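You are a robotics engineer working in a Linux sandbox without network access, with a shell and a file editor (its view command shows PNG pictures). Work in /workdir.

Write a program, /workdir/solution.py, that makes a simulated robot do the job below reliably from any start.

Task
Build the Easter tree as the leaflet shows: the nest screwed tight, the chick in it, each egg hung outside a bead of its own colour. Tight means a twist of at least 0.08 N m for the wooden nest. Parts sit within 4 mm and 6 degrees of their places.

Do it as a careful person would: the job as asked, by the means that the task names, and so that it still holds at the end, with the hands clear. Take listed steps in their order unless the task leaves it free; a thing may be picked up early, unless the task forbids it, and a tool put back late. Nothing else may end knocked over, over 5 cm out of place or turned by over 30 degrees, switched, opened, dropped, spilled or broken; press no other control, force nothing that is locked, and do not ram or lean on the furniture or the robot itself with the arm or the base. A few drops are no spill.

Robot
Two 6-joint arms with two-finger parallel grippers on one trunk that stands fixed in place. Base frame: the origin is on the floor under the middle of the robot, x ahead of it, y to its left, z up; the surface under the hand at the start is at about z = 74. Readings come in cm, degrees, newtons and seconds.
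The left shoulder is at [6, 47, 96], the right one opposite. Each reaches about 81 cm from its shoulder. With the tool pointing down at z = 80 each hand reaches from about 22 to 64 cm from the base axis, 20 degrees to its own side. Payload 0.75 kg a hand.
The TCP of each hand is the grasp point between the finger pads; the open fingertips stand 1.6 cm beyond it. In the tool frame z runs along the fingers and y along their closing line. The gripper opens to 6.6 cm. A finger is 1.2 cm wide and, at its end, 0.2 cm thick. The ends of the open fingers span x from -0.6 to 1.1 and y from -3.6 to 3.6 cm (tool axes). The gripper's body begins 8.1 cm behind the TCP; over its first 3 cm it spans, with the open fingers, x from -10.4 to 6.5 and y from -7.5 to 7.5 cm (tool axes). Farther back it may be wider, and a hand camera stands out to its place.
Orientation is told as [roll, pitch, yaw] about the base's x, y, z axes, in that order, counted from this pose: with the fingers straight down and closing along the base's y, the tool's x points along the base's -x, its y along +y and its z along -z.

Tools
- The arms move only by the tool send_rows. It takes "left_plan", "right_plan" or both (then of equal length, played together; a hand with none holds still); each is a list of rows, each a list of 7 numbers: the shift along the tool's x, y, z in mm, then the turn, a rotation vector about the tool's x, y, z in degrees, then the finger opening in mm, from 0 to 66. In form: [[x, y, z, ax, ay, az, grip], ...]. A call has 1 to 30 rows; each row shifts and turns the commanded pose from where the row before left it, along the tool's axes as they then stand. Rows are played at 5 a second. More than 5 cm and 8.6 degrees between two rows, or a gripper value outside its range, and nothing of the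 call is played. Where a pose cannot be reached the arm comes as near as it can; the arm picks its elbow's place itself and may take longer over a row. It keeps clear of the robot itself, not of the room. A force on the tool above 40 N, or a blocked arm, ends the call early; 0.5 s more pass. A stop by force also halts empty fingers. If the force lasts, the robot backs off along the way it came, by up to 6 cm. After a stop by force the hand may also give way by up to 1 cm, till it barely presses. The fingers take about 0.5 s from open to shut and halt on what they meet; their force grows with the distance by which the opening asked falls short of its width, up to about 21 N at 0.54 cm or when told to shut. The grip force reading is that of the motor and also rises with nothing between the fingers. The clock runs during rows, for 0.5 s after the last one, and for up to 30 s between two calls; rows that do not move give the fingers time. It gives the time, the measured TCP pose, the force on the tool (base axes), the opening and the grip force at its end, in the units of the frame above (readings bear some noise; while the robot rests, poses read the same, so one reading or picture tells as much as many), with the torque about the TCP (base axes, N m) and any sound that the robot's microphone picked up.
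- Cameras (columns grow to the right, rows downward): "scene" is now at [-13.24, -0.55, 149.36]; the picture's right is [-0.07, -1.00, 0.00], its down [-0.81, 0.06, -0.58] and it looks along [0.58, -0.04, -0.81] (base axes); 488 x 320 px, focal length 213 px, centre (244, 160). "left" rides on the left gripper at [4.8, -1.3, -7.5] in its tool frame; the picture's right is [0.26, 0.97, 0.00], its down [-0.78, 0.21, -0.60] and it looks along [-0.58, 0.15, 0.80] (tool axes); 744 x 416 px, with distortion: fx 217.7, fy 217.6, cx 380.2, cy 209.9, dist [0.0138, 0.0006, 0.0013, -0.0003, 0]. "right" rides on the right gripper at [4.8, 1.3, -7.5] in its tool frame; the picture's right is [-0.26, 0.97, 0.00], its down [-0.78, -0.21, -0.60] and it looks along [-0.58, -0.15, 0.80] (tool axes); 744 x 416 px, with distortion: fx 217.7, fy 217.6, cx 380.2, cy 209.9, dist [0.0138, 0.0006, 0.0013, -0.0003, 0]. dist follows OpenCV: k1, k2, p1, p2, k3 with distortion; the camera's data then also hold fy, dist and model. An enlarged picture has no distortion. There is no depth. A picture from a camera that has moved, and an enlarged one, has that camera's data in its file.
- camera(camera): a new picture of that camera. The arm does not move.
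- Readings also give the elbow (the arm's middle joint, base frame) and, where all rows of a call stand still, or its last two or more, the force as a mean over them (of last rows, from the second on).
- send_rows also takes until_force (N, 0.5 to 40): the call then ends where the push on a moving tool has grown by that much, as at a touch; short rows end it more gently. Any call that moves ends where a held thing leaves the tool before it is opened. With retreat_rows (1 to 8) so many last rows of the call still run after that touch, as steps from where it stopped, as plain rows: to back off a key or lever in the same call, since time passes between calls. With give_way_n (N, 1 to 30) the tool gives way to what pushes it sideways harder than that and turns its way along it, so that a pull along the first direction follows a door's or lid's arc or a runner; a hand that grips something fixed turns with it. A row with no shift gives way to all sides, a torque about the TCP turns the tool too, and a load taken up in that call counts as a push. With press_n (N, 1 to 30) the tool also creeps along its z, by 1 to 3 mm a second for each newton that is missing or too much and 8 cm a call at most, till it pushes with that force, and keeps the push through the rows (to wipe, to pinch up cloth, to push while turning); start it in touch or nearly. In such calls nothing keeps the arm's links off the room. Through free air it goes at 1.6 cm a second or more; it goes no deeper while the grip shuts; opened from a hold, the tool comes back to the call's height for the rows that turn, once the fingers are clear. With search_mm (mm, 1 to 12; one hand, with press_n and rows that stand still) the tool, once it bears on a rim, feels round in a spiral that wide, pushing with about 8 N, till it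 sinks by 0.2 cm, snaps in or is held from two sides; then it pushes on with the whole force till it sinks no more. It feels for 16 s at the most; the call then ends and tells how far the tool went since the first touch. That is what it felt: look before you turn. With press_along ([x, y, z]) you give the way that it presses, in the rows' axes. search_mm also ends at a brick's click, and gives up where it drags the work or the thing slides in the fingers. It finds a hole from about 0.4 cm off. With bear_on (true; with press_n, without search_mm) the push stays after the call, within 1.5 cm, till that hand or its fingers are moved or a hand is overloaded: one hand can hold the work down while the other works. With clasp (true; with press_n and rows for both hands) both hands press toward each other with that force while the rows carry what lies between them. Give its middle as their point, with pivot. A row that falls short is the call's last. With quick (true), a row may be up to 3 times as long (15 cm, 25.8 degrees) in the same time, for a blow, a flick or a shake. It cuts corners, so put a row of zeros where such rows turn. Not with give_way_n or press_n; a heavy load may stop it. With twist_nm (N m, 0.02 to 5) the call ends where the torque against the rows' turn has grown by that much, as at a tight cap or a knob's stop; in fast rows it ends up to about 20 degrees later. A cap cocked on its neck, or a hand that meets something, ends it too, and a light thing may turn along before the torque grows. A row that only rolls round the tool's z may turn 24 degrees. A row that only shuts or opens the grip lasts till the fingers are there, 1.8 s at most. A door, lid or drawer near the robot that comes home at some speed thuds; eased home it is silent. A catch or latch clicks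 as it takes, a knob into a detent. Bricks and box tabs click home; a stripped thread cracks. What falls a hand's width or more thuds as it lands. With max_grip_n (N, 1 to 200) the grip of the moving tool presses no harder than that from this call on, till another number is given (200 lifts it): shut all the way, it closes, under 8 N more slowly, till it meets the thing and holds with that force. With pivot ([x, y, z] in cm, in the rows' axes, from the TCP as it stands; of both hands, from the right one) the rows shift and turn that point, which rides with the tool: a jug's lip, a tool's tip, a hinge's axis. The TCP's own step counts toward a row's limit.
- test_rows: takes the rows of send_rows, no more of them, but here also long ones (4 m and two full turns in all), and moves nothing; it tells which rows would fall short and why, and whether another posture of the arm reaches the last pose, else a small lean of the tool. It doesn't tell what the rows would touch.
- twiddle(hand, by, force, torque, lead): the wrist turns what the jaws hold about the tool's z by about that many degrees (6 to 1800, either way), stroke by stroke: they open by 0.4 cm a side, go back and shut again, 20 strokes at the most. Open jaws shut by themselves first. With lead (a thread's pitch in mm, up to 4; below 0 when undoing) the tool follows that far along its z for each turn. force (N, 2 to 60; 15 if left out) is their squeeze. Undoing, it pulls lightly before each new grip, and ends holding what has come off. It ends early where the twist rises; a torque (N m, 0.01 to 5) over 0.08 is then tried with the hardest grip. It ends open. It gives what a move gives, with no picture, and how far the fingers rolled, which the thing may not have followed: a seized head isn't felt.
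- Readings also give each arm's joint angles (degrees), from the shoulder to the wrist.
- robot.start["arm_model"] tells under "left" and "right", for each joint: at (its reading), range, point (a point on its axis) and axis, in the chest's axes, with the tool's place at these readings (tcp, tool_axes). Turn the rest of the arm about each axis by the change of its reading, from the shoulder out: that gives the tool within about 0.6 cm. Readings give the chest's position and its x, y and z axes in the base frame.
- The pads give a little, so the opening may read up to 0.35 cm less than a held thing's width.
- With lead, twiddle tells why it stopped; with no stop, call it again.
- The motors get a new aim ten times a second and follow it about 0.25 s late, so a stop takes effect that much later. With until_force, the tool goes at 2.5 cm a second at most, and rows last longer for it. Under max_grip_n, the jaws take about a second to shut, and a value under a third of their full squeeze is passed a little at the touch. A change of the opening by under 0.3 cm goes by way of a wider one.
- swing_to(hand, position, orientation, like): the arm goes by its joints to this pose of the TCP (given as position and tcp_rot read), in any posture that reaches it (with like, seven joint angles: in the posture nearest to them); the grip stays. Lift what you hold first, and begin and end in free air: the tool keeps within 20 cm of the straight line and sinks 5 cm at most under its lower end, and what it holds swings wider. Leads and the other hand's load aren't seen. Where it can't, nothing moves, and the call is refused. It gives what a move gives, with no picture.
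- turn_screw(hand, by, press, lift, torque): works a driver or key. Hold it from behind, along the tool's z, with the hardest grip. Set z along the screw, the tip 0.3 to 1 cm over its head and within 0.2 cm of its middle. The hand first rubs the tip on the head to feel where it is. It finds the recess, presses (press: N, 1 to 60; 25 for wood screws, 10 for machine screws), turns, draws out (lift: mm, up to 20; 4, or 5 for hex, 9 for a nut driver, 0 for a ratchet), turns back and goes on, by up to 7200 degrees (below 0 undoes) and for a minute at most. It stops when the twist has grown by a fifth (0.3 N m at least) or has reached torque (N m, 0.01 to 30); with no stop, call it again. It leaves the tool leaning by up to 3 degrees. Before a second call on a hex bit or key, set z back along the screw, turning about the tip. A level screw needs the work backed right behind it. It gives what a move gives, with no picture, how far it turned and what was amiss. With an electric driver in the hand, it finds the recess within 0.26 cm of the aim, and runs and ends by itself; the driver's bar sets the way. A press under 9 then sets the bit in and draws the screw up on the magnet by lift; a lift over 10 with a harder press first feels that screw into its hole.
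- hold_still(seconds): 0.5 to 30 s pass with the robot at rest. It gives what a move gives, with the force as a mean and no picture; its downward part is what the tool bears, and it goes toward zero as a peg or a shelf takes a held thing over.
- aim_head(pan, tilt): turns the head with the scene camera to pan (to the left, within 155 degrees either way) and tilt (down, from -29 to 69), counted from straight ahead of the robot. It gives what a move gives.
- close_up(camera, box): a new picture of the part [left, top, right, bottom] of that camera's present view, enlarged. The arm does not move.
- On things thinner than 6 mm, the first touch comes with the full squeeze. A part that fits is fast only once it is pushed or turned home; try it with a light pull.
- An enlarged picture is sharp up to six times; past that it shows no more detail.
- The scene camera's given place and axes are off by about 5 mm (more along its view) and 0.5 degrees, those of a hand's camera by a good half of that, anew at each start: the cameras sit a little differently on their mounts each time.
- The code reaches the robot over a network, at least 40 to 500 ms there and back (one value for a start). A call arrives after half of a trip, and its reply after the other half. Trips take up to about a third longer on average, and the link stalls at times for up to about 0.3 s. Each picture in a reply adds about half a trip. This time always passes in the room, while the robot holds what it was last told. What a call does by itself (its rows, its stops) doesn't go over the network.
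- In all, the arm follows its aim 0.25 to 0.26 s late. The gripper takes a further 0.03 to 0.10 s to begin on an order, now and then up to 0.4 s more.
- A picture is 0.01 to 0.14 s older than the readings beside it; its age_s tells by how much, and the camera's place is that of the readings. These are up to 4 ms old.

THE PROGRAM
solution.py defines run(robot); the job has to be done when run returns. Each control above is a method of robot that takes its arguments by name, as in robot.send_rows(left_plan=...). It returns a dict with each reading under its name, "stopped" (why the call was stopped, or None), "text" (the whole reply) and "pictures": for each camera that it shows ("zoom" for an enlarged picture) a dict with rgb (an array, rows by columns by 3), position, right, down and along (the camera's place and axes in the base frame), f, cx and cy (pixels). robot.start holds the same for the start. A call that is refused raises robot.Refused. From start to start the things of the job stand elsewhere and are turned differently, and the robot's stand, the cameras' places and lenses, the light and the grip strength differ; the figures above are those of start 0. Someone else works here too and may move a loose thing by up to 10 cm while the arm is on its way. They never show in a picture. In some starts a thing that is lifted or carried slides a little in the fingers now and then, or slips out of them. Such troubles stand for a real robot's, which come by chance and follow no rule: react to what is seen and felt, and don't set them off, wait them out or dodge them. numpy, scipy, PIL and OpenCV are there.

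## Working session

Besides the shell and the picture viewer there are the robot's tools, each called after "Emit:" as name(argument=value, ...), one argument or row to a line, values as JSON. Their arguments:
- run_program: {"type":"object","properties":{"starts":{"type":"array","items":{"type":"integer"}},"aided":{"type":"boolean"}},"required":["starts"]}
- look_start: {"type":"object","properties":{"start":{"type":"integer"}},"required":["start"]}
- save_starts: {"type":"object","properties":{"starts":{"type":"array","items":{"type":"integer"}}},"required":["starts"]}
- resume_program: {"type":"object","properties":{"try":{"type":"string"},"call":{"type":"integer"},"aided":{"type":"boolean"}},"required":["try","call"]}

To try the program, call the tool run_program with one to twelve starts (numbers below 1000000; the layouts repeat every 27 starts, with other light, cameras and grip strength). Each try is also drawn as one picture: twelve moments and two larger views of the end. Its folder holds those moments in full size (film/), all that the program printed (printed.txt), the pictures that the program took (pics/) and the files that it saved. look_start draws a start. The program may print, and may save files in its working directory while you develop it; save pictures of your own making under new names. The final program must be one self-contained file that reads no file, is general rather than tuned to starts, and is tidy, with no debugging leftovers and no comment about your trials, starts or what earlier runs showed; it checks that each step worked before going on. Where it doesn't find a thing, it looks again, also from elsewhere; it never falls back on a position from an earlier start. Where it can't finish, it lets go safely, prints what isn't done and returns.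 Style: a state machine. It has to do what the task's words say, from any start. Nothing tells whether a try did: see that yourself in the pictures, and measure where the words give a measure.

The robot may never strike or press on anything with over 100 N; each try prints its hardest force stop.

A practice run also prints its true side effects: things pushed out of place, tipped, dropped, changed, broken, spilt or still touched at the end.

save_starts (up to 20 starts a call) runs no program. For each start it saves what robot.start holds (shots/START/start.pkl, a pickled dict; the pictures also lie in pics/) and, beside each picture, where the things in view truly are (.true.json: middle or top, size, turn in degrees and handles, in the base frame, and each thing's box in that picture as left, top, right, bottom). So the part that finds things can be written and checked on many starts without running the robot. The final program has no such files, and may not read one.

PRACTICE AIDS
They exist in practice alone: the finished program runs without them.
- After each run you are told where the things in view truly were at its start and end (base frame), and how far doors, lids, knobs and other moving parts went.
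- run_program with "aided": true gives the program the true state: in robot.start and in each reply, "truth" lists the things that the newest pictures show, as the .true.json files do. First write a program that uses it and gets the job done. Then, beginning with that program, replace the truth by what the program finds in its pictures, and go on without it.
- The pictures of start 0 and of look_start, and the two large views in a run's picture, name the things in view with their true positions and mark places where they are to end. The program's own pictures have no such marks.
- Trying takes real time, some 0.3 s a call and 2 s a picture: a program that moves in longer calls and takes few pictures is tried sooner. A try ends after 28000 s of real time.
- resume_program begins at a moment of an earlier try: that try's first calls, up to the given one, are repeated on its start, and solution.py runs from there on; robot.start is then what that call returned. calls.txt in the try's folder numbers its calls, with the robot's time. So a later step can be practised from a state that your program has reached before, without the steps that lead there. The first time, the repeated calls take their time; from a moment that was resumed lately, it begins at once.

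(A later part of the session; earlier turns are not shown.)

```bash
cd /workdir && ls -a && cat src/20_vision.py src/30_arm.py
```

```text
.
..
.gitignore
data
dev
pics
runs
shots
solution.py
src
start0
tools
# ---------------------------------------------------------------- pictures and edge fitting

# log(red / green) and log(blue / green) under white light
COLOURS = {"mat": (-0.14, 0.16), "wood": (0.18, -0.31), "grey": (0.02, -0.06), "green": (-0.5, -0.58),
           "pink": (0.38, 0.05), "blue": (-0.31, 0.28), "yellow": (0.17, -0.85), "purple": (0.28, 0.46)}


class View:
    """A pinhole picture, the pose of its camera and the pixels that are not to be used."""

    def __init__(self, picture):
        self.rgb = np.asarray(picture["rgb"])
        self.f = picture["f"]
        self.centre = np.array([picture["cx"], picture["cy"]]) - 0.5
        self.size = np.array(self.rgb.shape[1::-1])
        self.pose = frame(picture["position"], picture["along"], picture["down"])
        self.hidden = np.zeros(self.rgb.shape[:2], bool)
        self.smooth = cv2.GaussianBlur(self.rgb.astype(np.float32), (0, 0), 0.8)
        self.tone = np.log(self.smooth + 40)
        self._responses = {}

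    def pixels(self, points):
        """Pixels of points that are given in the camera's frame."""
        return self.f * points[..., :2] / np.maximum(points[..., 2:], 1e-3) + self.centre

    def project(self, points):
        return self.pixels(apply(inv(self.pose), points))

    def scale(self, point):
        """Pixels to the cm at a point."""
        return self.f / max(apply(inv(self.pose), point)[2], 4)

    def rays(self, pixels):
        flat = (np.asarray(pixels, float) - self.centre) / self.f
        return unit(flat @ self.pose[:3, :2].T + self.pose[:3, 2])

    def on_plane(self, pixels, z):
        rays = self.rays(pixels)
        return self.pose[:3, 3] + rays * (z - self.pose[2, 3]) / rays[..., 2:]

    def lookup(self, image, pixels):
        at = np.clip(np.round(pixels), 0, self.size - 1).astype(int)
        return image[at[..., 1], at[..., 0]]

    def shows(self, pixels, border=3):
        inside = np.all((pixels >= border) & (pixels < self.size - 1 - border), -1)
        return inside & ~self.lookup(self.hidden, pixels)

    def labels(self):
        """The nearest of the known colours for each pixel, once the camera's cast is taken out."""
        logs = np.log(self.smooth + 6)
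        chroma = logs[..., ::2] - logs[..., 1:2]
        known = cKDTree(list(COLOURS.values()))
        sample, cast = chroma[::6, ::6].reshape(-1, 2), np.zeros(2)
        for _ in range(3):
            nearest = known.query(sample - cast)[1]
            if np.mean(nearest < 2) > 0.1:
                cast = np.median((sample - known.data[nearest])[nearest < 2], 0)
        return np.argmin([np.hypot(chroma[..., 0] - a, chroma[..., 1] - b)
                          for a, b in (known.data + cast).astype(np.float32)], 0).astype(np.uint8)

    def coloured(self, name):
        glare = name == "wood" and self.smooth[..., 0] > 205
        return (self.labels == list(COLOURS).index(name)) | glare

    def silhouette(self, things, border=0):
        """The pixels that some things cover."""
        mask = np.zeros(self.hidden.shape, np.uint8)
        for thing in things:
            T = inv(self.pose) @ thing.pose
            for outline in thing.shape.hulls(inv(T)[:3, 3]):
                points = apply(T, outline)
                if points[:, 2].max() > 1:
                    pixels = np.clip(self.pixels(points[points[:, 2] > 0.3]), -2e4, 2e4)
                    cv2.fillConvexPoly(mask, cv2.convexHull(np.round(pixels).astype(np.int32)), 1)
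        return cv2.dilate(mask, np.ones((2 * border + 1,) * 2)) > 0

    def behind(self, things, border=2):
        """The same view without what some things cover."""
        view = copy.copy(self)
        view.hidden, view._responses = self.hidden | self.silhouette(things, border), {}
        return view

    def trace(self, shape, T):
        """The edges of a shape at T in the camera's frame, their pixels and their normals in the picture."""
        edges = shape.edges(inv(T)[:3, 3])
        pixels = self.pixels(apply(T, edges[:, :3]))
        along = unit(self.pixels(apply(T, edges[:, :3] + 0.01 * edges[:, 3:])) - pixels)
        keep = self.shows(pixels)
        return edges[keep], pixels[keep], along[keep] @ [[0, -1], [1, 0]]

    def find_edges(self, pixels, normals, lighter, reach):
        """For each pixel: how far along its normal the likeliest edge lies, and how clear it is."""
        steps = np.arange(-np.ceil(reach) - 4, np.ceil(reach) + 5, dtype=np.float32)
        line = pixels[:, None].astype(np.float32) + steps[:, None] * normals[:, None].astype(np.float32)
        aside = 1.3 * (normals @ [[0, 1], [-1, 0]])[:, None].astype(np.float32)
        left, middle, right = (cv2.remap(self.tone, line + k * aside, None, cv2.INTER_LINEAR,
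                                         borderMode=cv2.BORDER_REPLICATE) for k in (-1, 0, 1))
        mean = (left + middle + right) / 3
        across = norm(mean[:, 2:] - mean[:, :-2]) / 2
        along = norm(right - left)[:, 4:-4] / 2.6
        before, peak, after = across[:, 2:-4], across[:, 3:-3], across[:, 4:-2]
        sharp = np.maximum(peak - np.minimum(across[:, :-6], across[:, 6:]), 0)
        clear = sharp ** 2 / (sharp ** 2 + 0.022 ** 2)
        clear *= (peak >= before) & (peak > after) & (along < 0.5 * peak + 0.005)
        clear *= ~lighter[:, None] | ((mean[:, 5:-3] - mean[:, 3:-5]).sum(2) > 0)
        merit = clear * peak ** 0.25 * np.exp(-1.2 * (steps[4:-4] / reach) ** 2)
        best = np.arange(len(pixels)), merit.argmax(1)
        bend = np.minimum(before[best] - 2 * peak[best] + after[best], -1e-6)
        fine = np.clip((before[best] - after[best]) / (2 * bend), -0.5, 0.5)
        return steps[4:-4][best[1]] + fine, clear[best]

    def match(self, shape, T, reach, narrowing):
        """Points on a shape's edges, the pixels where they seem to be, the normals there,
        how clear that is and how many pixels wide the search was."""
        edges, pixels, normals = self.trace(shape, T)
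        points = edges[:, :3]
        if not len(edges):
            return points, pixels, normals, np.zeros(0), np.zeros(0)
        width = max(narrowing * max(reach * self.scale(apply(self.pose @ T, points.mean(0))), 4), 2)
        away, clear = self.find_edges(pixels, normals, norm(edges[:, 3:]) > 1.5, width)
        return points, pixels + away[:, None] * normals, normals, clear, np.full(len(edges), width)

    def contours(self):
        """How clear an edge there is at each pixel, and twice its direction."""
        gx, gy = (cv2.Sobel(self.tone, cv2.CV_32F, k, 1 - k, scale=0.125) for k in (1, 0))
        xx, xy, yy = (cv2.GaussianBlur((a * b).sum(2), (0, 0), 0.8) for a, b in ((gx, gx), (gx, gy), (gy, gy)))
        strength = np.sqrt(np.hypot(xx - yy, 2 * xy))
        strength = np.maximum(strength - 0.8 * cv2.GaussianBlur(np.minimum(strength, 0.03), (0, 0), 4), 0)
        return strength ** 2 / (strength ** 2 + 0.025 ** 2), np.arctan2(2 * xy, xx - yy)

    def clutter(self, thing):
        """The length of the edges that run through a thing and are not its own."""
        own = np.zeros(self.hidden.shape, np.uint8)
        pixels = np.round(self.trace(thing.shape, inv(self.pose) @ thing.pose)[1]).astype(int)
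        own[pixels[:, 1], pixels[:, 0]] = 1
        scale = self.f / norm(thing.pose[:3, 3] - self.pose[:3, 3])
        plain = self.silhouette([thing]) & ~self.hidden & (cv2.dilate(own, np.ones((int(scale / 5) + 5,) * 2)) == 0)
        return np.sum(self.contours[0][plain] > 0.5) / 3 / scale

    def responses(self, cell):
        """For eight directions, how clear an edge there is in or beside each cell of pixels."""
        if cell not in self._responses:
            clear, direction = self.contours
            maps = []
            for k in range(8):
                agree = np.clip(2 * np.cos(direction - k * np.pi / 4) - 0.85, 0, 1) * ~self.hidden
                wide = cv2.dilate((clear * agree).astype(np.float32), np.ones((cell | 1,) * 2))
                wide = cv2.GaussianBlur(wide[::cell, ::cell], (0, 0), 0.55)
                maps.append(wide - 0.5 * cv2.GaussianBlur(wide, (0, 0), 5))
            self._responses[cell] = np.array(maps)
        return self._responses[cell]

    def agreement(self, pixels, normals, cell):
        """How well edges (along the last axis but one) agree with the picture, about 0 to 1."""
        maps = self.responses(cell)
        bins = np.round(np.arctan2(normals[..., 1], normals[..., 0]) * 8 / np.pi).astype(int) % 8
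        at = np.round(pixels / cell).astype(int)
        near = np.clip(at, 0, np.array(maps.shape[:0:-1]) - 1)
        return (maps[bins, near[..., 1], near[..., 0]] * np.all(at == near, -1)).mean(-1)

    def slide(self, shape, T, shifts, cell):
        """The agreement of a shape at the pose T (base frame) for each of some shifts."""
        T = inv(self.pose) @ T
        edges, _, normals = self.trace(shape, T)
        if len(edges) < 12:
            return np.zeros(len(shifts))
        some = slice(None, None, len(edges) // 100 + 1)
        moved = self.pixels(apply(T, edges[some, :3]) + (shifts @ self.pose[:3, :3])[:, None])
        return self.agreement(moved, normals[some], cell)


class Fit:
    """Finds the numbers x that lay shapes onto the edges in pictures.

    scene(x) lists (view, shape, pose of the shape in the camera's frame); spread is how far
    each number is expected to lie from zero; reach is how far off the edges may be at first.
    """

    NOISE = 2.5

    def __init__(self, scene, spread, reach, start=None):
        prior = np.diag(np.asarray(spread, float) ** -2)
        self.x = np.zeros(len(spread)) if start is None else start
        self.information = 0 * prior
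        for narrowing in 0.65 ** np.arange(12):
            matches = [view.match(shape, T, reach, narrowing) for view, shape, T in scene(self.x)]
            clear, widths = (np.concatenate([match[k] for match in matches]) for k in (3, 4))
            self.support, self.shares, self.count = 0.0, [0.0] * len(matches), len(clear)
            if self.count < 6:
                return

            def misses(x):
                return np.concatenate([np.sum((view.pixels(apply(T, points)) - found) * normals, 1)
                                       for (view, _, T), (points, found, normals, *_) in zip(scene(x), matches)])

            miss, step = misses(self.x), np.zeros(len(spread))
            slopes = np.stack([(misses(self.x + 1e-3 * e) - miss) / 1e-3 for e in np.eye(len(spread))], 1)
            for scale in (0.7, 0.5, 0.35, 0.35):
                weight = clear / (1 + ((miss + slopes @ step) / (scale * widths + 0.4)) ** 2) ** 2
                weighted = slopes.T * weight / np.maximum(self.NOISE, widths) ** 2
                self.information = weighted @ slopes
                step = -np.linalg.solve(self.information + prior, weighted @ miss + prior @ self.x)
            self.x = self.x + step
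            hits = clear * np.exp(-0.5 * ((miss + slopes @ step) / 1.2) ** 2)
            ends = np.cumsum([len(match[3]) for match in matches])
            self.shares = [some.sum() / max(len(some), 10) for some in np.split(hits, ends[:-1])]
            self.support = hits.mean()
            if widths.max() <= 2:
                return

    @classmethod
    def best(cls, scene, spread, reach, enough=0.7):
        """A fit from zero or, where that has not enough support, the best from some likely starts."""
        fits = [cls(scene, spread, reach)]
        for seed in range(3):
            if fits[-1].support < enough and fits[0].count:
                fits.append(cls(scene, spread, reach / 2, cls._likely_start(scene, np.asarray(spread), reach, seed)))
        return max(fits, key=lambda fit: (fit.support - 0.2) * fit.count)

    @staticmethod
    def _likely_start(scene, spread, reach, seed):
        """Of many random x, bred for a few rounds, the one whose edges agree best with the pictures."""
        scenes = [scene(x) for x in np.vstack([0 * spread, np.diag(0.01 * spread)])]
        traces = []
        for k, (view, shape, T) in enumerate(scenes[0]):
            edges, pixels, normals = (values[::5] for values in view.trace(shape, T))
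            if len(edges):
                slopes = [100 * (view.pixels(apply(moved[k][2], edges[:, :3])) - pixels) for moved in scenes[1:]]
                cell = int(np.clip(reach / 2 * view.scale(apply(view.pose @ T, edges[:, :3].mean(0))), 3, 7))
                traces.append((view, pixels, normals, np.array(slopes), cell))
        random = np.random.default_rng(seed)
        trials = np.zeros((1, len(spread)))
        for scatter, kept in ((0.7 + 0.4 * seed, 60), (0.4, 30), (0.2, 10), (0.1, 1)):
            trials = np.repeat(trials, 1200 // len(trials), 0)
            trials += random.normal(0, scatter, trials.shape) * random.random((len(trials), 1)) ** 0.3
            score = sum(len(pixels) * view.agreement(pixels + np.tensordot(trials, slopes, 1), normals, cell)
                        for view, pixels, normals, slopes, cell in traces) - 0.05 * norm(trials) ** 2
            trials = trials[np.argsort(-score)[:kept]]
        return trials[0] * spread


def close_up(robot, camera, whole, points=None, border=1.0):
    """The part of a camera's whole view that holds some points and a border round them."""
    low, high = np.zeros(2), whole.size
    if points is not None:
        pixels = np.clip(whole.project(points), 0, whole.size)
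        scale = whole.f / max(apply(inv(whole.pose), points)[:, 2].mean(), 4)
        margin, sharp = border * scale, scale / 45
        share = np.clip(((np.ptp(pixels, axis=0) + 2 * margin) / whole.size).max(), max(1 / 6, sharp), 1)
        middle = (pixels.min(0) + pixels.max(0)) / 2
        low = np.clip(middle - share * whole.size / 2, 0, (1 - share) * whole.size)
        high = low + share * whole.size
    reply = robot.close_up(camera=camera, box=[int(round(x)) for x in (*low, *high)])
    view = View(reply["pictures"]["zoom"])
    view.pose = whole.pose
    return view


def panorama(robot, whole, points, camera="scene", f=1000.0):
    """The part of a camera's whole view that holds some points, stitched from close-ups."""
    zoom = min(f / whole.f, 6)
    pixels = whole.project(points)
    tile = np.ceil(whole.size / zoom).astype(int)
    low = np.clip(pixels.min(0), 0, whole.size - tile).astype(int)
    high = np.clip(pixels.max(0), low + tile, whole.size).astype(int)
    size = tuple(int(n) for n in (high - low) * zoom)
    centre = (whole.centre + 0.5 - low) * zoom - 0.5

    def laid(view, image):
        scale = zoom * whole.f / view.f
        return cv2.warpAffine(image.astype(np.float32), np.c_[scale * np.eye(2), centre - scale * view.centre],
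                              size, flags=cv2.INTER_CUBIC)

    rough = laid(whole, whole.rgb)
    total, weights = 1e-4 * rough, 1e-4
    counts = np.ceil((high - low - 6) / (tile - 6)).astype(int)
    for corner in itertools.product(*(np.linspace(*span).astype(int) for span in zip(low, high - tile, counts))):
        reply = robot.close_up(camera=camera, box=[int(x) for x in (*corner, *(corner + tile))])
        view = View(reply["pictures"]["zoom"])
        across, down = (np.clip(np.minimum(np.arange(n), np.arange(n)[::-1]) - 2, 0, 20) for n in view.size)
        weight = np.maximum(laid(view, np.outer(down, across)), 0)[..., None]
        image = laid(view, view.rgb)
        exposure = (weight * rough).sum((0, 1)) / (weight * image).sum((0, 1))
        total, weights = total + weight * image * exposure, weights + weight
    return View({"rgb": np.clip(total / weights + 0.5, 0, 255).astype(np.uint8), "f": zoom * whole.f,
                 "cx": centre[0] + 0.5, "cy": centre[1] + 0.5, "position": whole.pose[:3, 3],
                 "along": whole.pose[:3, 2], "down": whole.pose[:3, 1]})


# ---------------------------------------------------------------- one arm


class Setback(Exception):
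    """A step did not work; the job goes on from a new look."""


def spin(axis, angles):
    """Rotation matrices about the y or z axis."""
    c, s = np.cos(np.radians(angles)), np.sin(np.radians(angles))
    i, j, k = (2, 0, 1) if axis == "y" else (0, 1, 2)
    R = np.zeros(np.shape(angles) + (3, 3))
    R[..., i, i], R[..., j, j], R[..., i, j], R[..., j, i], R[..., k, k] = c, c, -s, s, 1
    return R


class Arm:
    """Kinematics, calibration and motion of an arm with soft joints."""

    UPPER, FORE, TOOL, CRANK = 30.585, 30.0, 20.0, 11.227
    LIMITS = np.array([[-80, 110], [-60, 66], [34, 160], [-125, 125], [16, 120], [-168, 168]])
    SAG = np.array([0, 0.6, 0.41, 0.73, 0.48, 0])
    STICK = np.array([0.08, 0.09, 0.1, 0.09, 0.19, 0.2])
    STICK_PER_LOAD = np.array([0, 0.36, 0.3, 0.17, 0.12, 0])
    PLAY = np.array([0.17, 0.17, 0.2, 0.3, 0.3, 0.3])

    def __init__(self, robot, side):
        self.robot, self.side = robot, side
        self.sign = 1 if side == "right" else -1
        start = robot.start
        self.shoulder = np.round(np.add(start["chest position"], start["arm_model"][side]["point"][1]), 1)
        self.errors, self.slack, self.sights = np.zeros(14), np.eye(4), 0
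        self.error_spread = np.diag(np.array([0.6] * 3 + [0.3] * 3 + [2.0] * 6 + [0.3] * 2) ** 2)
        self.read(start)
        self.eye = View(start["pictures"][side])
        self.mount = inv(self.chain(self.q)[1]) @ self.eye.pose
        self.opening = min(self.width, 6.6)
        self.aim = self.q - self.SAG * self.load(self.q)
        self.rest = np.array([-12, -24, 108, 0, 96, 0.0])

    def read(self, reply):
        T = shift(*reply[self.side + "_position"])
        angles = reply[self.side + "_tcp_rot"]
        T[:3, :3] = Rotation.from_euler("xyz", angles, degrees=True).as_matrix() * [-1, 1, -1]
        self.q = self.solve(T)
        self.width = reply[self.side + "_grip_width"]
        self.force = np.array(reply[self.side + "_contact_force"])
        self.twist = -T[:3, 2] @ reply[self.side + "_torque"]

    # kinematics

    def chain(self, q):
        """Elbow and tool pose of the ideal arm."""
        q = np.moveaxis(np.asarray(q, float), -1, 0)
        waist = spin("z", self.sign * q[0])
        elbow = self.shoulder + self.UPPER * (waist @ spin("y", q[1] + self.CRANK))[..., 2]
        fore = waist @ spin("y", q[1] + q[2])
        R = fore @ spin("z", self.sign * q[3]) @ spin("y", q[4]) @ spin("z", self.sign * q[5])
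        T = np.zeros(R.shape[:-2] + (4, 4))
        T[..., :3, :3], T[..., 3, 3] = R, 1
        T[..., :3, 3] = elbow + self.FORE * fore[..., 2] + self.TOOL * R[..., 2]
        return elbow, T

    def solve(self, T):
        """Joint angles of the ideal arm; stretched straight where the pose is too far."""
        x, y, z = np.moveaxis(T[..., :3, 3] - self.TOOL * T[..., :3, 2] - self.shoulder, -1, 0)
        a, b = self.UPPER, self.FORE
        bend = np.arccos(np.clip((x * x + y * y + z * z - a * a - b * b) / (2 * a * b), -1, 1))
        upper = np.arctan2(np.hypot(x, y), z) - np.arctan2(b * np.sin(bend), a + b * np.cos(bend))
        waist, upper, bend = np.degrees([np.arctan2(y, x), upper, bend])
        W = np.swapaxes(spin("z", waist) @ spin("y", upper + bend), -1, -2) @ T[..., :3, :3]
        roll, pitch, twist = np.degrees([np.arctan2(W[..., 1, 2], W[..., 0, 2]),
                                         np.arccos(np.clip(W[..., 2, 2], -1, 1)),
                                         np.arctan2(W[..., 2, 1], -W[..., 2, 0])])
        return np.stack([self.sign * waist, upper - self.CRANK, bend + self.CRANK,
                         self.sign * roll, pitch, self.sign * twist], -1)

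    def corrections(self, errors):
        stand = shift(*self.shoulder) @ motion(errors[:6]) @ shift(*-self.shoulder)
        return self.slack @ stand, errors[6:12], turn(*errors[12:], 0)

    def tool_at(self, q, errors=None):
        stand, zero, flange = self.corrections(self.errors if errors is None else errors)
        return stand @ self.chain(q + zero)[1] @ flange

    def joints_for(self, T):
        stand, zero, flange = self.corrections(self.errors)
        return self.solve(inv(stand) @ T @ inv(flange)) - zero

    def room(self, q):
        """How far the joints are from the limits that keep the arm handy."""
        return np.minimum(q - self.LIMITS[:, 0], self.LIMITS[:, 1] - q).min(-1)

    @property
    def tool(self):
        return self.tool_at(self.q)

    def calibrate(self, seen, information):
        """Learns from a picture that shows where the tool truly is."""
        self.slack, self.sights = np.eye(4), self.sights + 1
        slopes = np.stack([offset(self.tool, self.tool_at(self.q, self.errors + 0.01 * e)) / 0.01
                           for e in np.eye(len(self.errors))], 1)
        noise = np.linalg.inv(information + 1e-4 * np.eye(6)) + np.diag(self.PLAY ** 2)
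        spread = self.error_spread
        gain = spread @ slopes.T @ np.linalg.inv(slopes @ spread @ slopes.T + noise)
        self.errors = self.errors + gain @ offset(self.tool, seen)
        self.error_spread = spread - gain @ slopes @ spread
        self.pin(seen)

    def pin(self, seen):
        """Takes the tool to be where it was seen, for the moves nearby."""
        self.slack = seen @ inv(self.tool) @ self.slack

    # motion

    def load(self, q):
        """The weight that each joint bears, in its own measure."""
        heights = self.chain(np.vstack([q, q + 0.01 * np.eye(6)]))[1][:, 2, 2]
        hand = (heights[0] - heights[1:]) / np.radians(0.01)
        upper, fore = np.sin(np.radians([q[1] + self.CRANK, q[1] + q[2]]))
        return np.array([0, 1.4 * upper + fore + 0.2 * hand[1], fore + 0.2 * hand[2], hand[3], hand[4], 0])

    def stick(self, load):
        return self.STICK + self.STICK_PER_LOAD * np.abs(load)

    def send(self, rows, touching=False, **options):
        """Plays rows and keeps track of the commanded pose, which no reading tells."""
        for first in range(0, len(rows), 30):
            plan = [[float(x) for x in (*row, 10 * self.opening)] for row in rows[first:first + 30]]
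            reply = self.robot.send_rows(**{self.side + "_plan": plan}, **options)
            self.read(reply)
            if reply["stopped"]:
                self.aim = self.q - self.SAG * self.load(self.q)
                if not touching:
                    raise Setback(f"the {self.side} arm was stopped: {reply['stopped']}")
                return reply
        if not touching:
            load = self.load(self.q)
            rest, band = self.q - self.SAG * load, self.stick(load)
            self.aim = np.clip(self.aim, rest - band, rest + band)
        return reply

    def follow(self, path, pace, wait=0, **options):
        """Goes through joint angles at so many cm a row, aiming off for sag and friction."""
        corners = np.vstack([self.q, path])
        dense = np.vstack([corners[:1]] + [np.linspace(a, b, int(np.abs(b - a).max()) + 2)[1:]
                                           for a, b in zip(corners, corners[1:])])
        poses = self.chain(dense)[1]
        turns = Rotation.from_matrix(poses[1:, :3, :3] @ np.swapaxes(poses[:-1, :3, :3], 1, 2)).magnitude()
        effort = np.max([norm(np.diff(poses[:, :3, 3], axis=0)) / pace,
                         np.degrees(turns) / min(7.0, 5 * pace), np.abs(np.diff(dense, axis=0)).max(1) / 10], 0)
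        progress = np.r_[0, np.cumsum(effort + 1e-9)]
        count = int(progress[-1] + 1.9)
        strides = np.r_[0.5, np.ones(count - 2), 0.4] if count > 1 else np.ones(1)
        stations = np.cumsum(strides) / strides.sum() * progress[-1]
        last = self.q
        lag = self.aim + self.SAG * self.load(last) - last
        rows = []
        for q in np.stack([np.interp(stations, progress, column) for column in dense.T], 1):
            load = self.load(q)
            band = self.stick(load)
            lag = np.clip(np.clip(lag, -band, band) + 10 * band * (q - last), -band, band)
            aim = q - self.SAG * load + lag
            for part in self.in_rows(self.aim, aim):
                rows.append(np.r_[10 * part[:3, 3], rotvec(part)])
            last, self.aim = q, aim
        return self.send(rows + [np.zeros(6)] * wait, **options)

    def in_rows(self, a, b):
        step = inv(self.chain(a)[1]) @ self.chain(b)[1]
        if norm(step[:3, 3]) < 4.9 and norm(rotvec(step)) < 8.5:
            return [step]
        return self.in_rows(a, (a + b) / 2) + self.in_rows((a + b) / 2, b)

    def line(self, *poses):
        """Joint angles along straight lines through tool poses."""
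        stations = []
        for a, b in zip(poses, poses[1:]):
            way = offset(a, b)
            count = int(max(norm(way[:3]), norm(way[3:]) / 4)) + 1
            stations += [nudged(a, way * (k + 1) / count) for k in range(count)]
        return self.joints_for(np.array(stations))

    def glide(self, *poses, pace=1.5, **options):
        path = self.line(self.tool, *poses)
        if self.room(path).min() < min(-6, self.room(self.q) - 1):
            raise Setback(f"the {self.side} arm does not reach")
        return self.follow(path, pace, **options)

    def settle(self, T, point=(0, 0, 1), within=0.08):
        """Glides to a pose and corrects till a point of the tool frame is in place."""
        for _ in range(4):
            self.glide(T, wait=1)
            if norm(apply(self.tool, point) - apply(T, point)) < within and norm(offset(self.tool, T)[3:]) < 0.7:
                break

    def roll(self, to, stride=20, **options):
        """Turns the last joint alone."""
        by = to - self.aim[5]
        count = int(abs(by) / stride) + 1
        self.aim = np.r_[self.aim[:5], to]
        return self.send([[0, 0, 0, 0, 0, self.sign * by / count]] * count + [np.zeros(6)], touching=True, **options)

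    def relax(self):
        """Takes the command back to where the tool is, so that it pushes on nothing."""
        aim = self.q - self.SAG * self.load(self.q)
        rows = [np.r_[10 * part[:3, 3], rotvec(part)] for part in self.in_rows(self.aim, aim)]
        self.aim = aim
        self.send(rows, touching=True)

    def grip(self, opening, force=200, **options):
        self.opening = float(np.clip(opening, 0, 6.6))
        return self.send([np.zeros(6)], touching=True, max_grip_n=force, **options)

    # pictures

    def camera(self):
        self.eye.pose = self.tool @ self.mount
        return self.eye

    def body(self):
        elbow, tool = self.chain(self.q)[0], self.tool
        forearm = Shape([Rod(elbow, apply(tool, -self.TOOL * UP), 5)], step=2)
        return [Thing(fingers_shape(self.width), tool), Thing(HAND, tool), Thing(forearm, np.eye(4))]

    def picture(self, points=None, border=1.0):
        """A picture of the hand's camera, enlarged on some points, without the fingers."""
        view = close_up(self.robot, self.side, self.camera(), points, border)
        return view.behind(self.body()[:1], int(view.f / 150) + 2)

    def calibrate_camera(self):
        """Finds how the camera sits on its mount from where it sees the fingertips."""
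        shots = []
        for opening in (6.6, 2.0, 4.2):
            self.grip(opening)
            self.send([np.zeros(6)])
            tips = apply(self.tool, grid([0], (-4.5, 4.5), (-1, 2)))
            shots.append((close_up(self.robot, self.side, self.camera(), tips), fingers_shape(self.width)))
        fit = Fit.best(lambda x: [(*shot, inv(nudged(self.mount, x))) for shot in shots],
                       [0.25, 0.25, 0.35, 0.35, 0.35, 0.35], 0.35)
        if fit.support < 0.45:
            raise Setback(f"the {self.side} camera does not show the fingers")
        self.mount = nudged(self.mount, fit.x)
```

```bash
cd /workdir && cat src/40_desk.py src/50_plan.py src/60_tree.py
```

```text
# ---------------------------------------------------------------- the desk and what lies on it


class Part(Thing):
    """One piece of the kit; its pose is None while it is not known."""

    def __init__(self, kind, pose=None):
        super().__init__(kind.shape, pose)
        self.kind, self.support, self.merit = kind, 0.0, 0.0
        self.origin = None  # where it was last taken from

    @property
    def heart(self):
        return apply(self.pose, self.kind.heart)


class Desk:
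    """The mat, the racks and the leaflet, as found in a picture of the scene camera."""

    def __init__(self, view, base):
        self.base = base
        self.mirages = []  # sightings that a closer look did not bear out
        mask = cv2.morphologyEx(view.coloured("mat").astype(np.uint8), cv2.MORPH_OPEN, np.ones((7, 7)))
        outlines = [view.on_plane(outline[:, 0], MAT_TOP)[:, :2].astype(np.float32)
                    for outline in cv2.findContours(mask, cv2.RETR_EXTERNAL, cv2.CHAIN_APPROX_SIMPLE)[0]]
        boxes = [cv2.minAreaRect(outline) for outline in outlines if cv2.contourArea(outline) > 1000]
        if not boxes:
            raise Setback("the mat is not in view")
        middle, _, yaw = min(boxes, key=lambda box: norm(np.sort(box[1]) - 2 * MAT_HALF))
        guess = shift(*middle, MAT_TOP) @ turn(0, 0, wrap(yaw, 90))

        def poses(x):
            return view.pose @ motion(x[:6]), slid(guess, x[6:])

        def scene(x):
            camera, mat = poses(x)
            return [(view, shape, inv(camera) @ mat) for shape in (MAT, RACKS)]

        fit = Fit(scene, [0.4, 0.4, 0.7, 0.4, 0.4, 0.4, 5, 5, 5], 1.4)
        if fit.support < 0.45:
            raise Setback("the mat does not show clearly")
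        self.camera_error = motion(fit.x[:6])
        view.pose, self.pose = poses(fit.x)
        self.mat, self.racks = Thing(MAT, self.pose), Thing(RACKS, self.pose)
        self.leaflet = Thing(LEAFLET, self.find_leaflet(view))

    def find_leaflet(self, view):
        shifts = grid(np.arange(-3, 4, 0.3), np.arange(-8, 8, 0.3), [0])
        poses = [self.pose @ shift(21.5, 0, TABLE - MAT_TOP) @ turn(0, 0, yaw) @ turn(0, 26, 0)
                 for yaw in np.arange(-15, 15, 0.7)]
        scores = np.array([view.slide(LEAFLET, T, shifts, 3) for T in poses])
        which, where = np.unravel_index(scores.argmax(), scores.shape)
        return shift(*shifts[where]) @ poses[which]

    def beyond_mat(self, points):
        """How far points lie outside the mat's edge (below zero: inside)."""
        return (np.abs(apply(inv(self.pose), points)[..., :2]) - MAT_HALF).max(-1)

    def beside_racks(self, points):
        flat = apply(inv(self.pose), points) * [1, 1, 0] + 0.65 * UP
        return np.min([rack.distance(flat) for rack in RACKS.solids], 0)

    def ground(self, points, overhang=0.7):
        return np.where(self.beyond_mat(points) < overhang, MAT_TOP, TABLE)

    def beside_base(self, points):
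        return norm(points[..., :2] - self.base.pose[:2, 3]) - 7

    def in_work_area(self, points, eye):
        """Which points lie round the mat and are not hidden from the eye by the leaflet."""
        x, y, _ = apply(inv(self.pose), points).T
        far, near = apply(inv(self.leaflet.pose), points), apply(inv(self.leaflet.pose), eye)
        crossing = near + (far - near) * near[0] / (near[0] - far[:, :1] + 1e-9)
        return (-30 < x) & (x < 36) & (np.abs(y) < 59) & ~((far[:, 0] > 0) & (np.abs(crossing[:, 1]) < 21))

    def refine(self, views, part, reach=0.5, thorough=True, give=0.03):
        """Fits a resting part to pictures, starting from its pose and, if thorough, from turns of it."""
        kind = part.kind
        skin = apply(part.pose, kind.shape.skin)
        beyond = self.beyond_mat(skin)
        uneven = beyond.min() < 1.3 and beyond.max() > -0.5 or self.beside_racks(skin).min() < 0.2
        uneven = kind is not FOOT and (uneven or self.beside_base(skin).min() < 0.2)
        lying = 30 < tilt_of(part.pose) < 150
        lean = 10 if uneven else 6 if lying else 0.5
        spread = [1, 1, 0.3 if uneven else give, lean, lean, 15 if lying else 0.01, 25]

        def attempt(guess):
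            def pose(x):
                return nudged(guess, x[:6]) @ turn(0, 0, x[6]) @ shift(*-kind.heart)

            def scene(x):
                T, slack = pose(x), np.r_[0, 0, x[7:]].reshape(-1, 2)
                return [(view, kind.shape, shift(*aside, 0) @ inv(view.pose) @ T) for view, aside in zip(views, slack)]

            fit = Fit(scene, spread + [0.1] * (2 * len(views) - 2), reach)
            merit = (fit.support - 0.3) * fit.count * kind.shape.step
            if merit >= part.merit:
                part.pose, part.support, part.merit = pose(fit.x), fit.shares[0], merit

        part.merit = -np.inf
        attempt(part.pose @ shift(*kind.heart))
        if thorough and not isinstance(kind, Branch) and part.support > 0.2:
            first = part.pose @ shift(*kind.heart)
            for way in level(np.arange(0, 360 if uneven and not lying else 0, 90)):
                attempt(nudged(first, np.r_[0, 0, 0, 18 * way]))
            for roll in range(0, 180 if lying and isinstance(kind, Egg) else 0, 30):
                attempt(first @ turn(180, 0, 0) @ turn(0, 0, roll))
            first = part.pose @ shift(*kind.heart)
            for roll in range(30, 0 if kind is BOWL else kind.period, 30):
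                attempt(first @ turn(0, 0, roll))
            attempt(part.pose @ shift(*kind.heart))
        return part

    def guesses(self, view, kind, count, where):
        """The likeliest resting poses of a kind of part in the free pixels of a picture."""
        mask = view.coloured(kind.colour) & ~view.hidden
        eye = view.pose[:3, 3]
        spots = apply(self.pose, grid(np.arange(-30, 36, 0.35), np.arange(-59, 59, 0.35), [0]))
        spots = spots[where(spots)]
        spots[:, 2] = self.ground(spots) + (0 if kind is FOOT else FOOT.rise * (self.beside_base(spots) < -0.4))
        scale = view.f / norm(view.on_plane(view.size / 2, MAT_TOP) - eye)
        cell = max(2, int(round(0.28 * scale)))
        likely = cv2.blur(mask.astype(np.float32), (int(2.4 * scale),) * 2) > 0.45
        if kind.colour == "wood":
            busy = [cv2.blur(np.maximum(one, 0), (13, 13)) for one in view.responses(cell)]
            busy = cv2.dilate(np.sort(busy, 0)[:5].sum(0), np.ones((int(5 * kind.heart[2] - 4),) * 2))
            likely &= cv2.resize(busy, tuple(view.size)) > 0.04
        found = []
        for rest in kind.rests:
            hearts = spots + rest[1] * UP
            pixels = view.project(hearts)
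            chosen = spots[view.shows(pixels) & view.lookup(likely, pixels) & self.in_work_area(hearts, eye)]
            if not len(chosen):
                continue
            groups = cKDTree(thinned(chosen[::7], 0.12 * norm(eye - chosen[0]))).query(chosen)[1]
            step = 2.5 if isinstance(kind, Branch) else 360 if kind in (BOWL, FOOT) else 12 if rest[0] else 30
            for near in (chosen[groups == group] for group in np.unique(groups)):
                for yaw in np.arange(0, 360 if rest[0] else kind.period, step):
                    T, middle = kind.resting(rest, yaw), near.mean(0)
                    score = view.slide(kind.shape, shift(*middle) @ T, near - middle, cell)
                    top = np.argsort(-score)[:30]
                    inside = view.project(apply(T, kind.shape.core) + near[top, None])
                    score = (score[top] + (0.1 if rest[0] else 0.14)) * view.lookup(mask, inside).mean(1)
                    found += [(score[k], shift(*near[top[k]]) @ T) for k in np.argsort(-score)[:6]]
        parts = []
        for _, T in sorted(found, key=lambda item: -item[0]):
            part = Part(kind, T)
            if len(parts) < count and all(norm(part.heart - other.heart) > 1.5 or
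                                          angle_between(T[:3, 2], other.pose[:3, 2]) > 40 for other in parts):
                parts.append(part)
        return parts

    def find(self, views, missing, known, where=lambda spots: spots[:, 0] > 0):
        """Gives poses to as many of the missing parts as the first picture shows."""
        for colour in dict.fromkeys(part.kind.colour for part in missing):
            wanted = [part for part in missing if part.kind.colour == colour]
            mask = views[0].coloured(colour)
            covers = [thing for thing in known if thing is not self.base or colour == "green"]
            free = [view.behind(covers + [self.leaflet]) for view in views]
            blank = free[0].behind([self.racks] if colour == "wood" else [])
            options = [self.refine(free, guess) for kind in dict.fromkeys(part.kind for part in wanted)
                       for guess in self.guesses(blank, kind, 4 + 3 * len(wanted), where)]
            for option in options:
                option.merit += 1.5 * (tilt_of(option.pose) < 30)
                option.merit *= 0.6 ** sum(mirage.kind is option.kind and norm(mirage.heart - option.heart) < 1.5
                                           and angle_between(mirage.pose[:3, 2], option.pose[:3, 2]) < 30
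                                           for mirage in self.mirages)
                if isinstance(option.kind, Trunk):
                    option.merit -= 0.5 * blank.clutter(option)
            taken = views[0].silhouette(covers)
            for option in sorted(options, key=lambda option: -option.merit):
                part = next((part for part in wanted if part.kind is option.kind and part.pose is None), None)
                cover = views[0].silhouette([option])
                if part and option.merit > 2 and mask[cover].mean() > 0.33 and taken[cover].mean() < 0.5:
                    part.pose, part.support, part.merit = option.pose, option.support, option.merit
                    taken |= cover
                    known = known + [part]


# ---------------------------------------------------------------- planning

BACK_OFF, LIFT = 7.0, 4.0


@functools.cache
def hand_balls():
    return HAND.cover(0.9) + [0, 0, 0, 0.2]


@functools.cache
def finger_balls():
    root, tip = (Shape([Wedge(sections)], step=0.12) for sections in (FINGER[:3], FINGER[2:]))
    end = [(x, 0.05, 1.5, 0.25) for x in (-0.05, 0.32, 0.7)]
    return np.vstack([root.cover(0.55), tip.cover(0.27), end])


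def jaws_balls(opening):
    one = finger_balls() + [0, opening / 2, 0, 0]
    return np.vstack([one, one * [1, -1, 1, 1]])


def carried(poses, points):
    """Points of a frame for each of many poses of it."""
    return points[:, :3] @ np.swapaxes(poses[..., :3, :3], -1, -2) + poses[..., None, :3, 3]


class Obstacles:
    """Tells how far an arm keeps from some things and from the desk."""

    FAR = 2.5

    def __init__(self, desk, things):
        self.desk = desk
        things = [*things, desk.racks, desk.leaflet, Thing(SURROUNDINGS, desk.pose)]
        self.points = cKDTree(np.vstack([apply(thing.pose, thing.shape.skin) for thing in things]))

    def gap(self, poses, balls):
        distances = self.points.query(carried(poses, balls), distance_upper_bound=balls[:, 3].max() + self.FAR)[0]
        return np.minimum((distances - balls[:, 3]).min(-1), self.FAR)

    def height(self, poses, balls):
        centres = carried(poses, balls)
        return (centres[..., 2] - balls[:, 3] - self.desk.ground(centres)).min(-1)

    def arm_gap(self, arm, q, opening):
        tools, elbows = arm.tool_at(q), arm.chain(q)[0]
        wrists = tools[:, :3, 3] - arm.TOOL * tools[:, :3, 2]
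        forearm = self.points.query(np.linspace(wrists, elbows, 9), distance_upper_bound=9)[0].min(0) - 6
        return np.min([self.gap(tools, jaws_balls(opening)), self.gap(tools, hand_balls()),
                       self.height(tools, hand_balls()), forearm, wrists[:, 2] - MAT_TOP - 5], 0)

    def route(self, arm, goal, cargo=None):
        """Joint angles of a short free way to a goal; cargo is balls in the tool frame."""
        balls = jaws_balls(arm.opening) if cargo is None else cargo

        def gaps(q):
            tools = arm.tool_at(q)
            return np.min([self.arm_gap(arm, q, max(arm.width, arm.opening)), self.gap(tools, balls),
                           self.height(tools, balls)], 0)

        ends = np.array([arm.q, goal])
        random = np.random.default_rng(0)
        nodes = [ends]
        for count, spread in ((40, 2.5), (60, 6), (60, 12)):
            shares = np.clip(random.uniform(-0.3, 1.3, (count, 1)), 0, 1)
            tools = arm.tool_at(ends[0] + shares * (ends[1] - ends[0]))
            tools[:, :3, 3] += spread * (random.normal(size=(count, 3)) * [1, 1, 0.6] + UP)
            q = arm.joints_for(tools)
            q = q[arm.room(q) > 0]
            nodes.append(q[gaps(q) > 2])
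        nodes = np.vstack(nodes)
        margins = np.minimum(gaps(nodes) - 0.15, 1.5)
        places = arm.tool_at(nodes)[:, :3, 3]
        lengths = norm(places[:, None] - places) + 0.2 * norm(nodes[:, None] - nodes) + 3
        costs, free = lengths.copy(), set()
        for _ in range(600):
            before = dijkstra(costs, indices=0, return_predecessors=True)[1]
            if before[1] < 0:
                break
            way = [1]
            while way[0]:
                way.insert(0, before[way[0]])
            for a, b in sorted(set(zip(way, way[1:])) - free):
                count = int(lengths[a, b] / 1.5) + 2
                along = np.linspace(0, lengths[a, b], count)
                needed = np.minimum(np.minimum(margins[a] + along / 8, margins[b] + along[::-1] / 8), 1.5)
                if np.any(gaps(np.linspace(nodes[a], nodes[b], count)) < needed):
                    costs[a, b] = costs[b, a] = 0
                    break
                free.add((a, b))
            else:
                return nodes[way[1:]]
        raise Setback(f"no free way for the {arm.side} arm")


class Station:
    """A place for a part, the poses on its way there, and what each arm's grasps cost at it."""

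    def __init__(self, pose, way=None, cost=0.0, action="set_down", liking=None, anchor=Thing(None, np.eye(4))):
        self.cost, self.action, self.liking, self.anchor = cost, action, liking, anchor
        self.stops = inv(anchor.pose) @ np.array([*(way or [raised(pose, LIFT)]), pose])
        self.costs, self.checked = None, False

    @property
    def pose(self):
        return self.anchor.pose @ self.stops[-1]

    @property
    def way(self):
        return list(self.anchor.pose @ self.stops[:-1])

    def reckon(self, arms, grasps, desk):
        """Costs by reach and by the desk top alone."""
        holds = np.array([grasp.tool for grasp in grasps])
        tools = self.pose @ holds
        tips = np.tile(grid((-0.19, 0.84), (-0.5, 0.5), [1.61], [1]), (len(grasps), 1, 1))
        tips[..., 1] *= [[grasp.opening] for grasp in grasps]
        tips = tips @ np.swapaxes(tools[:, :3], 1, 2)
        fits = ((tips[..., 2] - desk.ground(tips, 0.2)).min(1) > -0.1) & (tools[:, 2, 2] < 0.1)
        self.costs, self.checked = np.full((len(arms), len(grasps)), np.inf), False
        for costs, arm in zip(self.costs, arms):
            some = np.flatnonzero(fits)
            room = np.full(len(some), 90.0)
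            for poses in (tools, tools @ shift(0, 0, -BACK_OFF), self.way[0] @ holds):
                room = np.minimum(room, arm.room(arm.joints_for(poses[some])))
                some, room = some[room > 0], room[room > 0]
            costs[some] = self.cost + 1 + 1.2 * np.exp(-room / 7)
            costs[some] += [grasps[k].cost / 2 for k in some]
            if self.liking:
                costs[some] += [self.liking(arm, grasps[k], tools[k]) for k in some]

    def check(self, arms, grasps, obstacles):
        """Adds the costs of coming near to other things."""
        self.checked = True
        holds, openings = np.array([grasp.tool for grasp in grasps]), np.array([grasp.opening for grasp in grasps])
        for (costs, arm), opening in itertools.product(zip(self.costs, arms), np.unique(openings)):
            some = np.flatnonzero(np.isfinite(costs) & (openings == opening))
            gap, before = np.full(len(some), obstacles.FAR), costs.copy()
            costs[some] = np.inf
            stops = [(self.pose, back, opening) for back in (0, 1.5, 3, 5, BACK_OFF)]
            for pose, back, width in stops + [(pose, 0, opening - 1.2) for pose in self.way]:
                if len(some):
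                    q = arm.joints_for(pose @ holds[some] @ shift(0, 0, -back))
                    gap = np.minimum(gap, obstacles.arm_gap(arm, q, width))
                    some, gap = some[gap > 0], gap[gap > 0]
            costs[some] = before[some] + 3 * np.exp(-gap / 0.3)


def next_move(arms, grasps, start, spots, goals, obstacles):
    """The first of the cheapest moves from the start to a goal, by way of spots where need be:
    the arm, the grasp and the station to go to. None if there is no such chain."""
    stations = goals + spots
    for station in [start] + stations:
        station.reckon(arms, grasps, obstacles.desk)
    start.check(arms, grasps, obstacles)
    while stations:
        costs = np.array([station.costs.ravel() for station in stations])
        ahead = np.r_[np.zeros(len(goals)), np.full(len(spots), np.inf)]
        for _ in range(4):
            ahead[len(goals):] = (costs + (costs + ahead[:, None]).min(0)).min(1)[len(goals):]
        held = costs + ahead[:, None]
        chain, here = [], start
        while here not in goals:
            totals = here.costs.ravel() + held.min(0)
            if np.isinf(totals.min()) or len(chain) > 6:
                return None
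            here = stations[held[:, totals.argmin()].argmin()]
            arm, grasp = divmod(totals.argmin(), len(grasps))
            chain.append((arms[arm], grasps[grasp], here))
        unchecked = [station for *_, station in chain if not station.checked]
        if not unchecked:
            return chain[0]
        for station in unchecked:
            station.check(arms, grasps, obstacles)
    return None


# ---------------------------------------------------------------- the tree

LEAFLET_STEPS = [LONG_TRUNK, BRANCHES["pink"], SHORT_TRUNK, BRANCHES["blue"], SHORT_TRUNK, BRANCHES["yellow"],
                 STUDDED_TRUNK, BRANCHES["purple"], BOWL, BIRD] + [egg for egg in EGGS.values() for _ in range(2)]


class Tree:
    """The base and the parts that are on it, in the leaflet's order."""

    def __init__(self):
        self.base = Part(FOOT)
        self.parts = [self.base]

    @property
    def to_do(self):
        kinds = list(LEAFLET_STEPS)
        for part in self.parts[1:]:
            kinds.remove(part.kind)
        return kinds

    @property
    def stack(self):
        return [part for part in self.parts if part.kind.rise]

    @property
    def branches(self):
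        return [part for part in self.parts if isinstance(part.kind, Branch)]

    @property
    def spigot(self):
        """The part that has the topmost peg."""
        return next(part for part in self.parts[::-1] if part is self.base or isinstance(part.kind, Trunk))

    def branch_for(self, egg):
        return next(part for part in self.parts if part.kind is BRANCHES[egg.colour])

    def landmarks(self):
        """The branches and the parts that the next one is to touch."""
        return [part for part in self.stack[1:] if part in self.branches + self.parts[-2:]]

    def swayed(self, x, loose=()):
        """The poses after the base has slid and turned by x[:3], what is on it has leant by x[3:5],
        and each loose part has slid and turned within its play by three numbers more."""
        foot = raised(self.base.pose, FOOT.rise)
        change = nudged(foot, np.r_[x[:2], 0, x[3:5], x[2]]) @ inv(foot)
        poses = {part: slid(part.pose, x) if part is self.base else change @ part.pose for part in self.parts}
        poses.update({part: slid(poses[part], play) for part, play in zip(loose, np.reshape(x[5:], (-1, 3)))})
        return poses

    def place(self, poses):
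        for part in self.parts:
            part.pose = self.hanging(part) if isinstance(part.kind, Egg) else poses.get(part, part.pose)

    def straighten(self):
        """The stack stands straight when nothing touches it."""
        centre, poses = np.r_[self.base.pose[:2, 3], MAT_TOP], {}
        for part in self.parts:
            poses[part] = shift(*centre) @ turn(0, 0, heading(part.pose[:3, 0]))
            centre += part.kind.rise * UP
        self.place(poses)

    def mouth(self):
        """How far the topmost square peg stands above the place of the next part."""
        spigot, top = self.spigot, self.stack[-1]
        return spigot.pose[2, 3] + spigot.shape.solids[1].high[2] - top.pose[2, 3] - top.kind.rise

    def stations(self, liking):
        """The places where the next part may go."""
        kind, top = self.to_do[0], self.stack[-1]
        if isinstance(kind, Egg):
            return self.hooks(kind, liking)
        anchor, yaws, clear = top if kind is BIRD else self.spigot, ROUND, 3.2
        seat = raised(anchor.pose, top.pose[2, 3] + top.kind.rise - anchor.pose[2, 3])
        if isinstance(kind, Trunk):
            yaws = SQUARE
        elif isinstance(kind, Branch):
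            wanted = heading(self.branches[-1].pose[:3, 1] if self.branches else self.base.pose[:3, 0])
            yaws = [yaw for yaw in SQUARE if abs(wrap(heading(seat[:3, 0]) + yaw - wanted, 180)) < 45]
            clear = top.kind.top - top.kind.rise + 1.6
        action = "screw" if kind is BOWL else "nestle" if kind is BIRD else "seat"
        poses = [seat @ turn(0, 0, yaw) for yaw in yaws]
        return [Station(pose, [raised(pose, clear)], 0, action, liking, anchor) for pose in poses]

    def hooks(self, kind, liking):
        """Ways to lead an egg's ring over a free tip of its branch, down to just outside the bead."""
        branch, stations = self.branch_for(kind), []
        for side in (0, 180):
            end = branch.pose @ turn(0, 0, side) @ shift(branch.kind.half, 0, 0)
            if all(norm(part.heart - end[:3, 3]) > 6 for part in self.parts if part.kind is kind):
                for flip, swing in itertools.product((0, 180), (0, -20, 20)):
                    hanging = turn(swing, 0, 0) @ turn(0, -12, 0) @ turn(0, 0, flip) @ shift(0, 0, -RING_HEIGHT)
                    way = [end @ shift(x, 0, z) @ hanging for x, z in ((1.6, 2.2), (-0.3, 1.85), (-2.1, 0.6))]
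                    stations.append(Station(way[-1], way[:-1], abs(swing) / 60, "hang", liking, branch))
        return stations

    def hanging(self, egg):
        """The pose in which an egg comes to rest on the hook next to it."""
        branch = self.branch_for(egg.kind)
        out = np.sign(apply(inv(branch.pose), egg.heart)[0]) * (branch.kind.half - 2.3)
        yaw = 0 if branch.pose[:3, 0] @ egg.pose[:3, 0] > 0 else 180
        return branch.pose @ shift(out, 0, ROD_HEIGHT - 0.65 - RING_HEIGHT) @ turn(0, 0, yaw)
```

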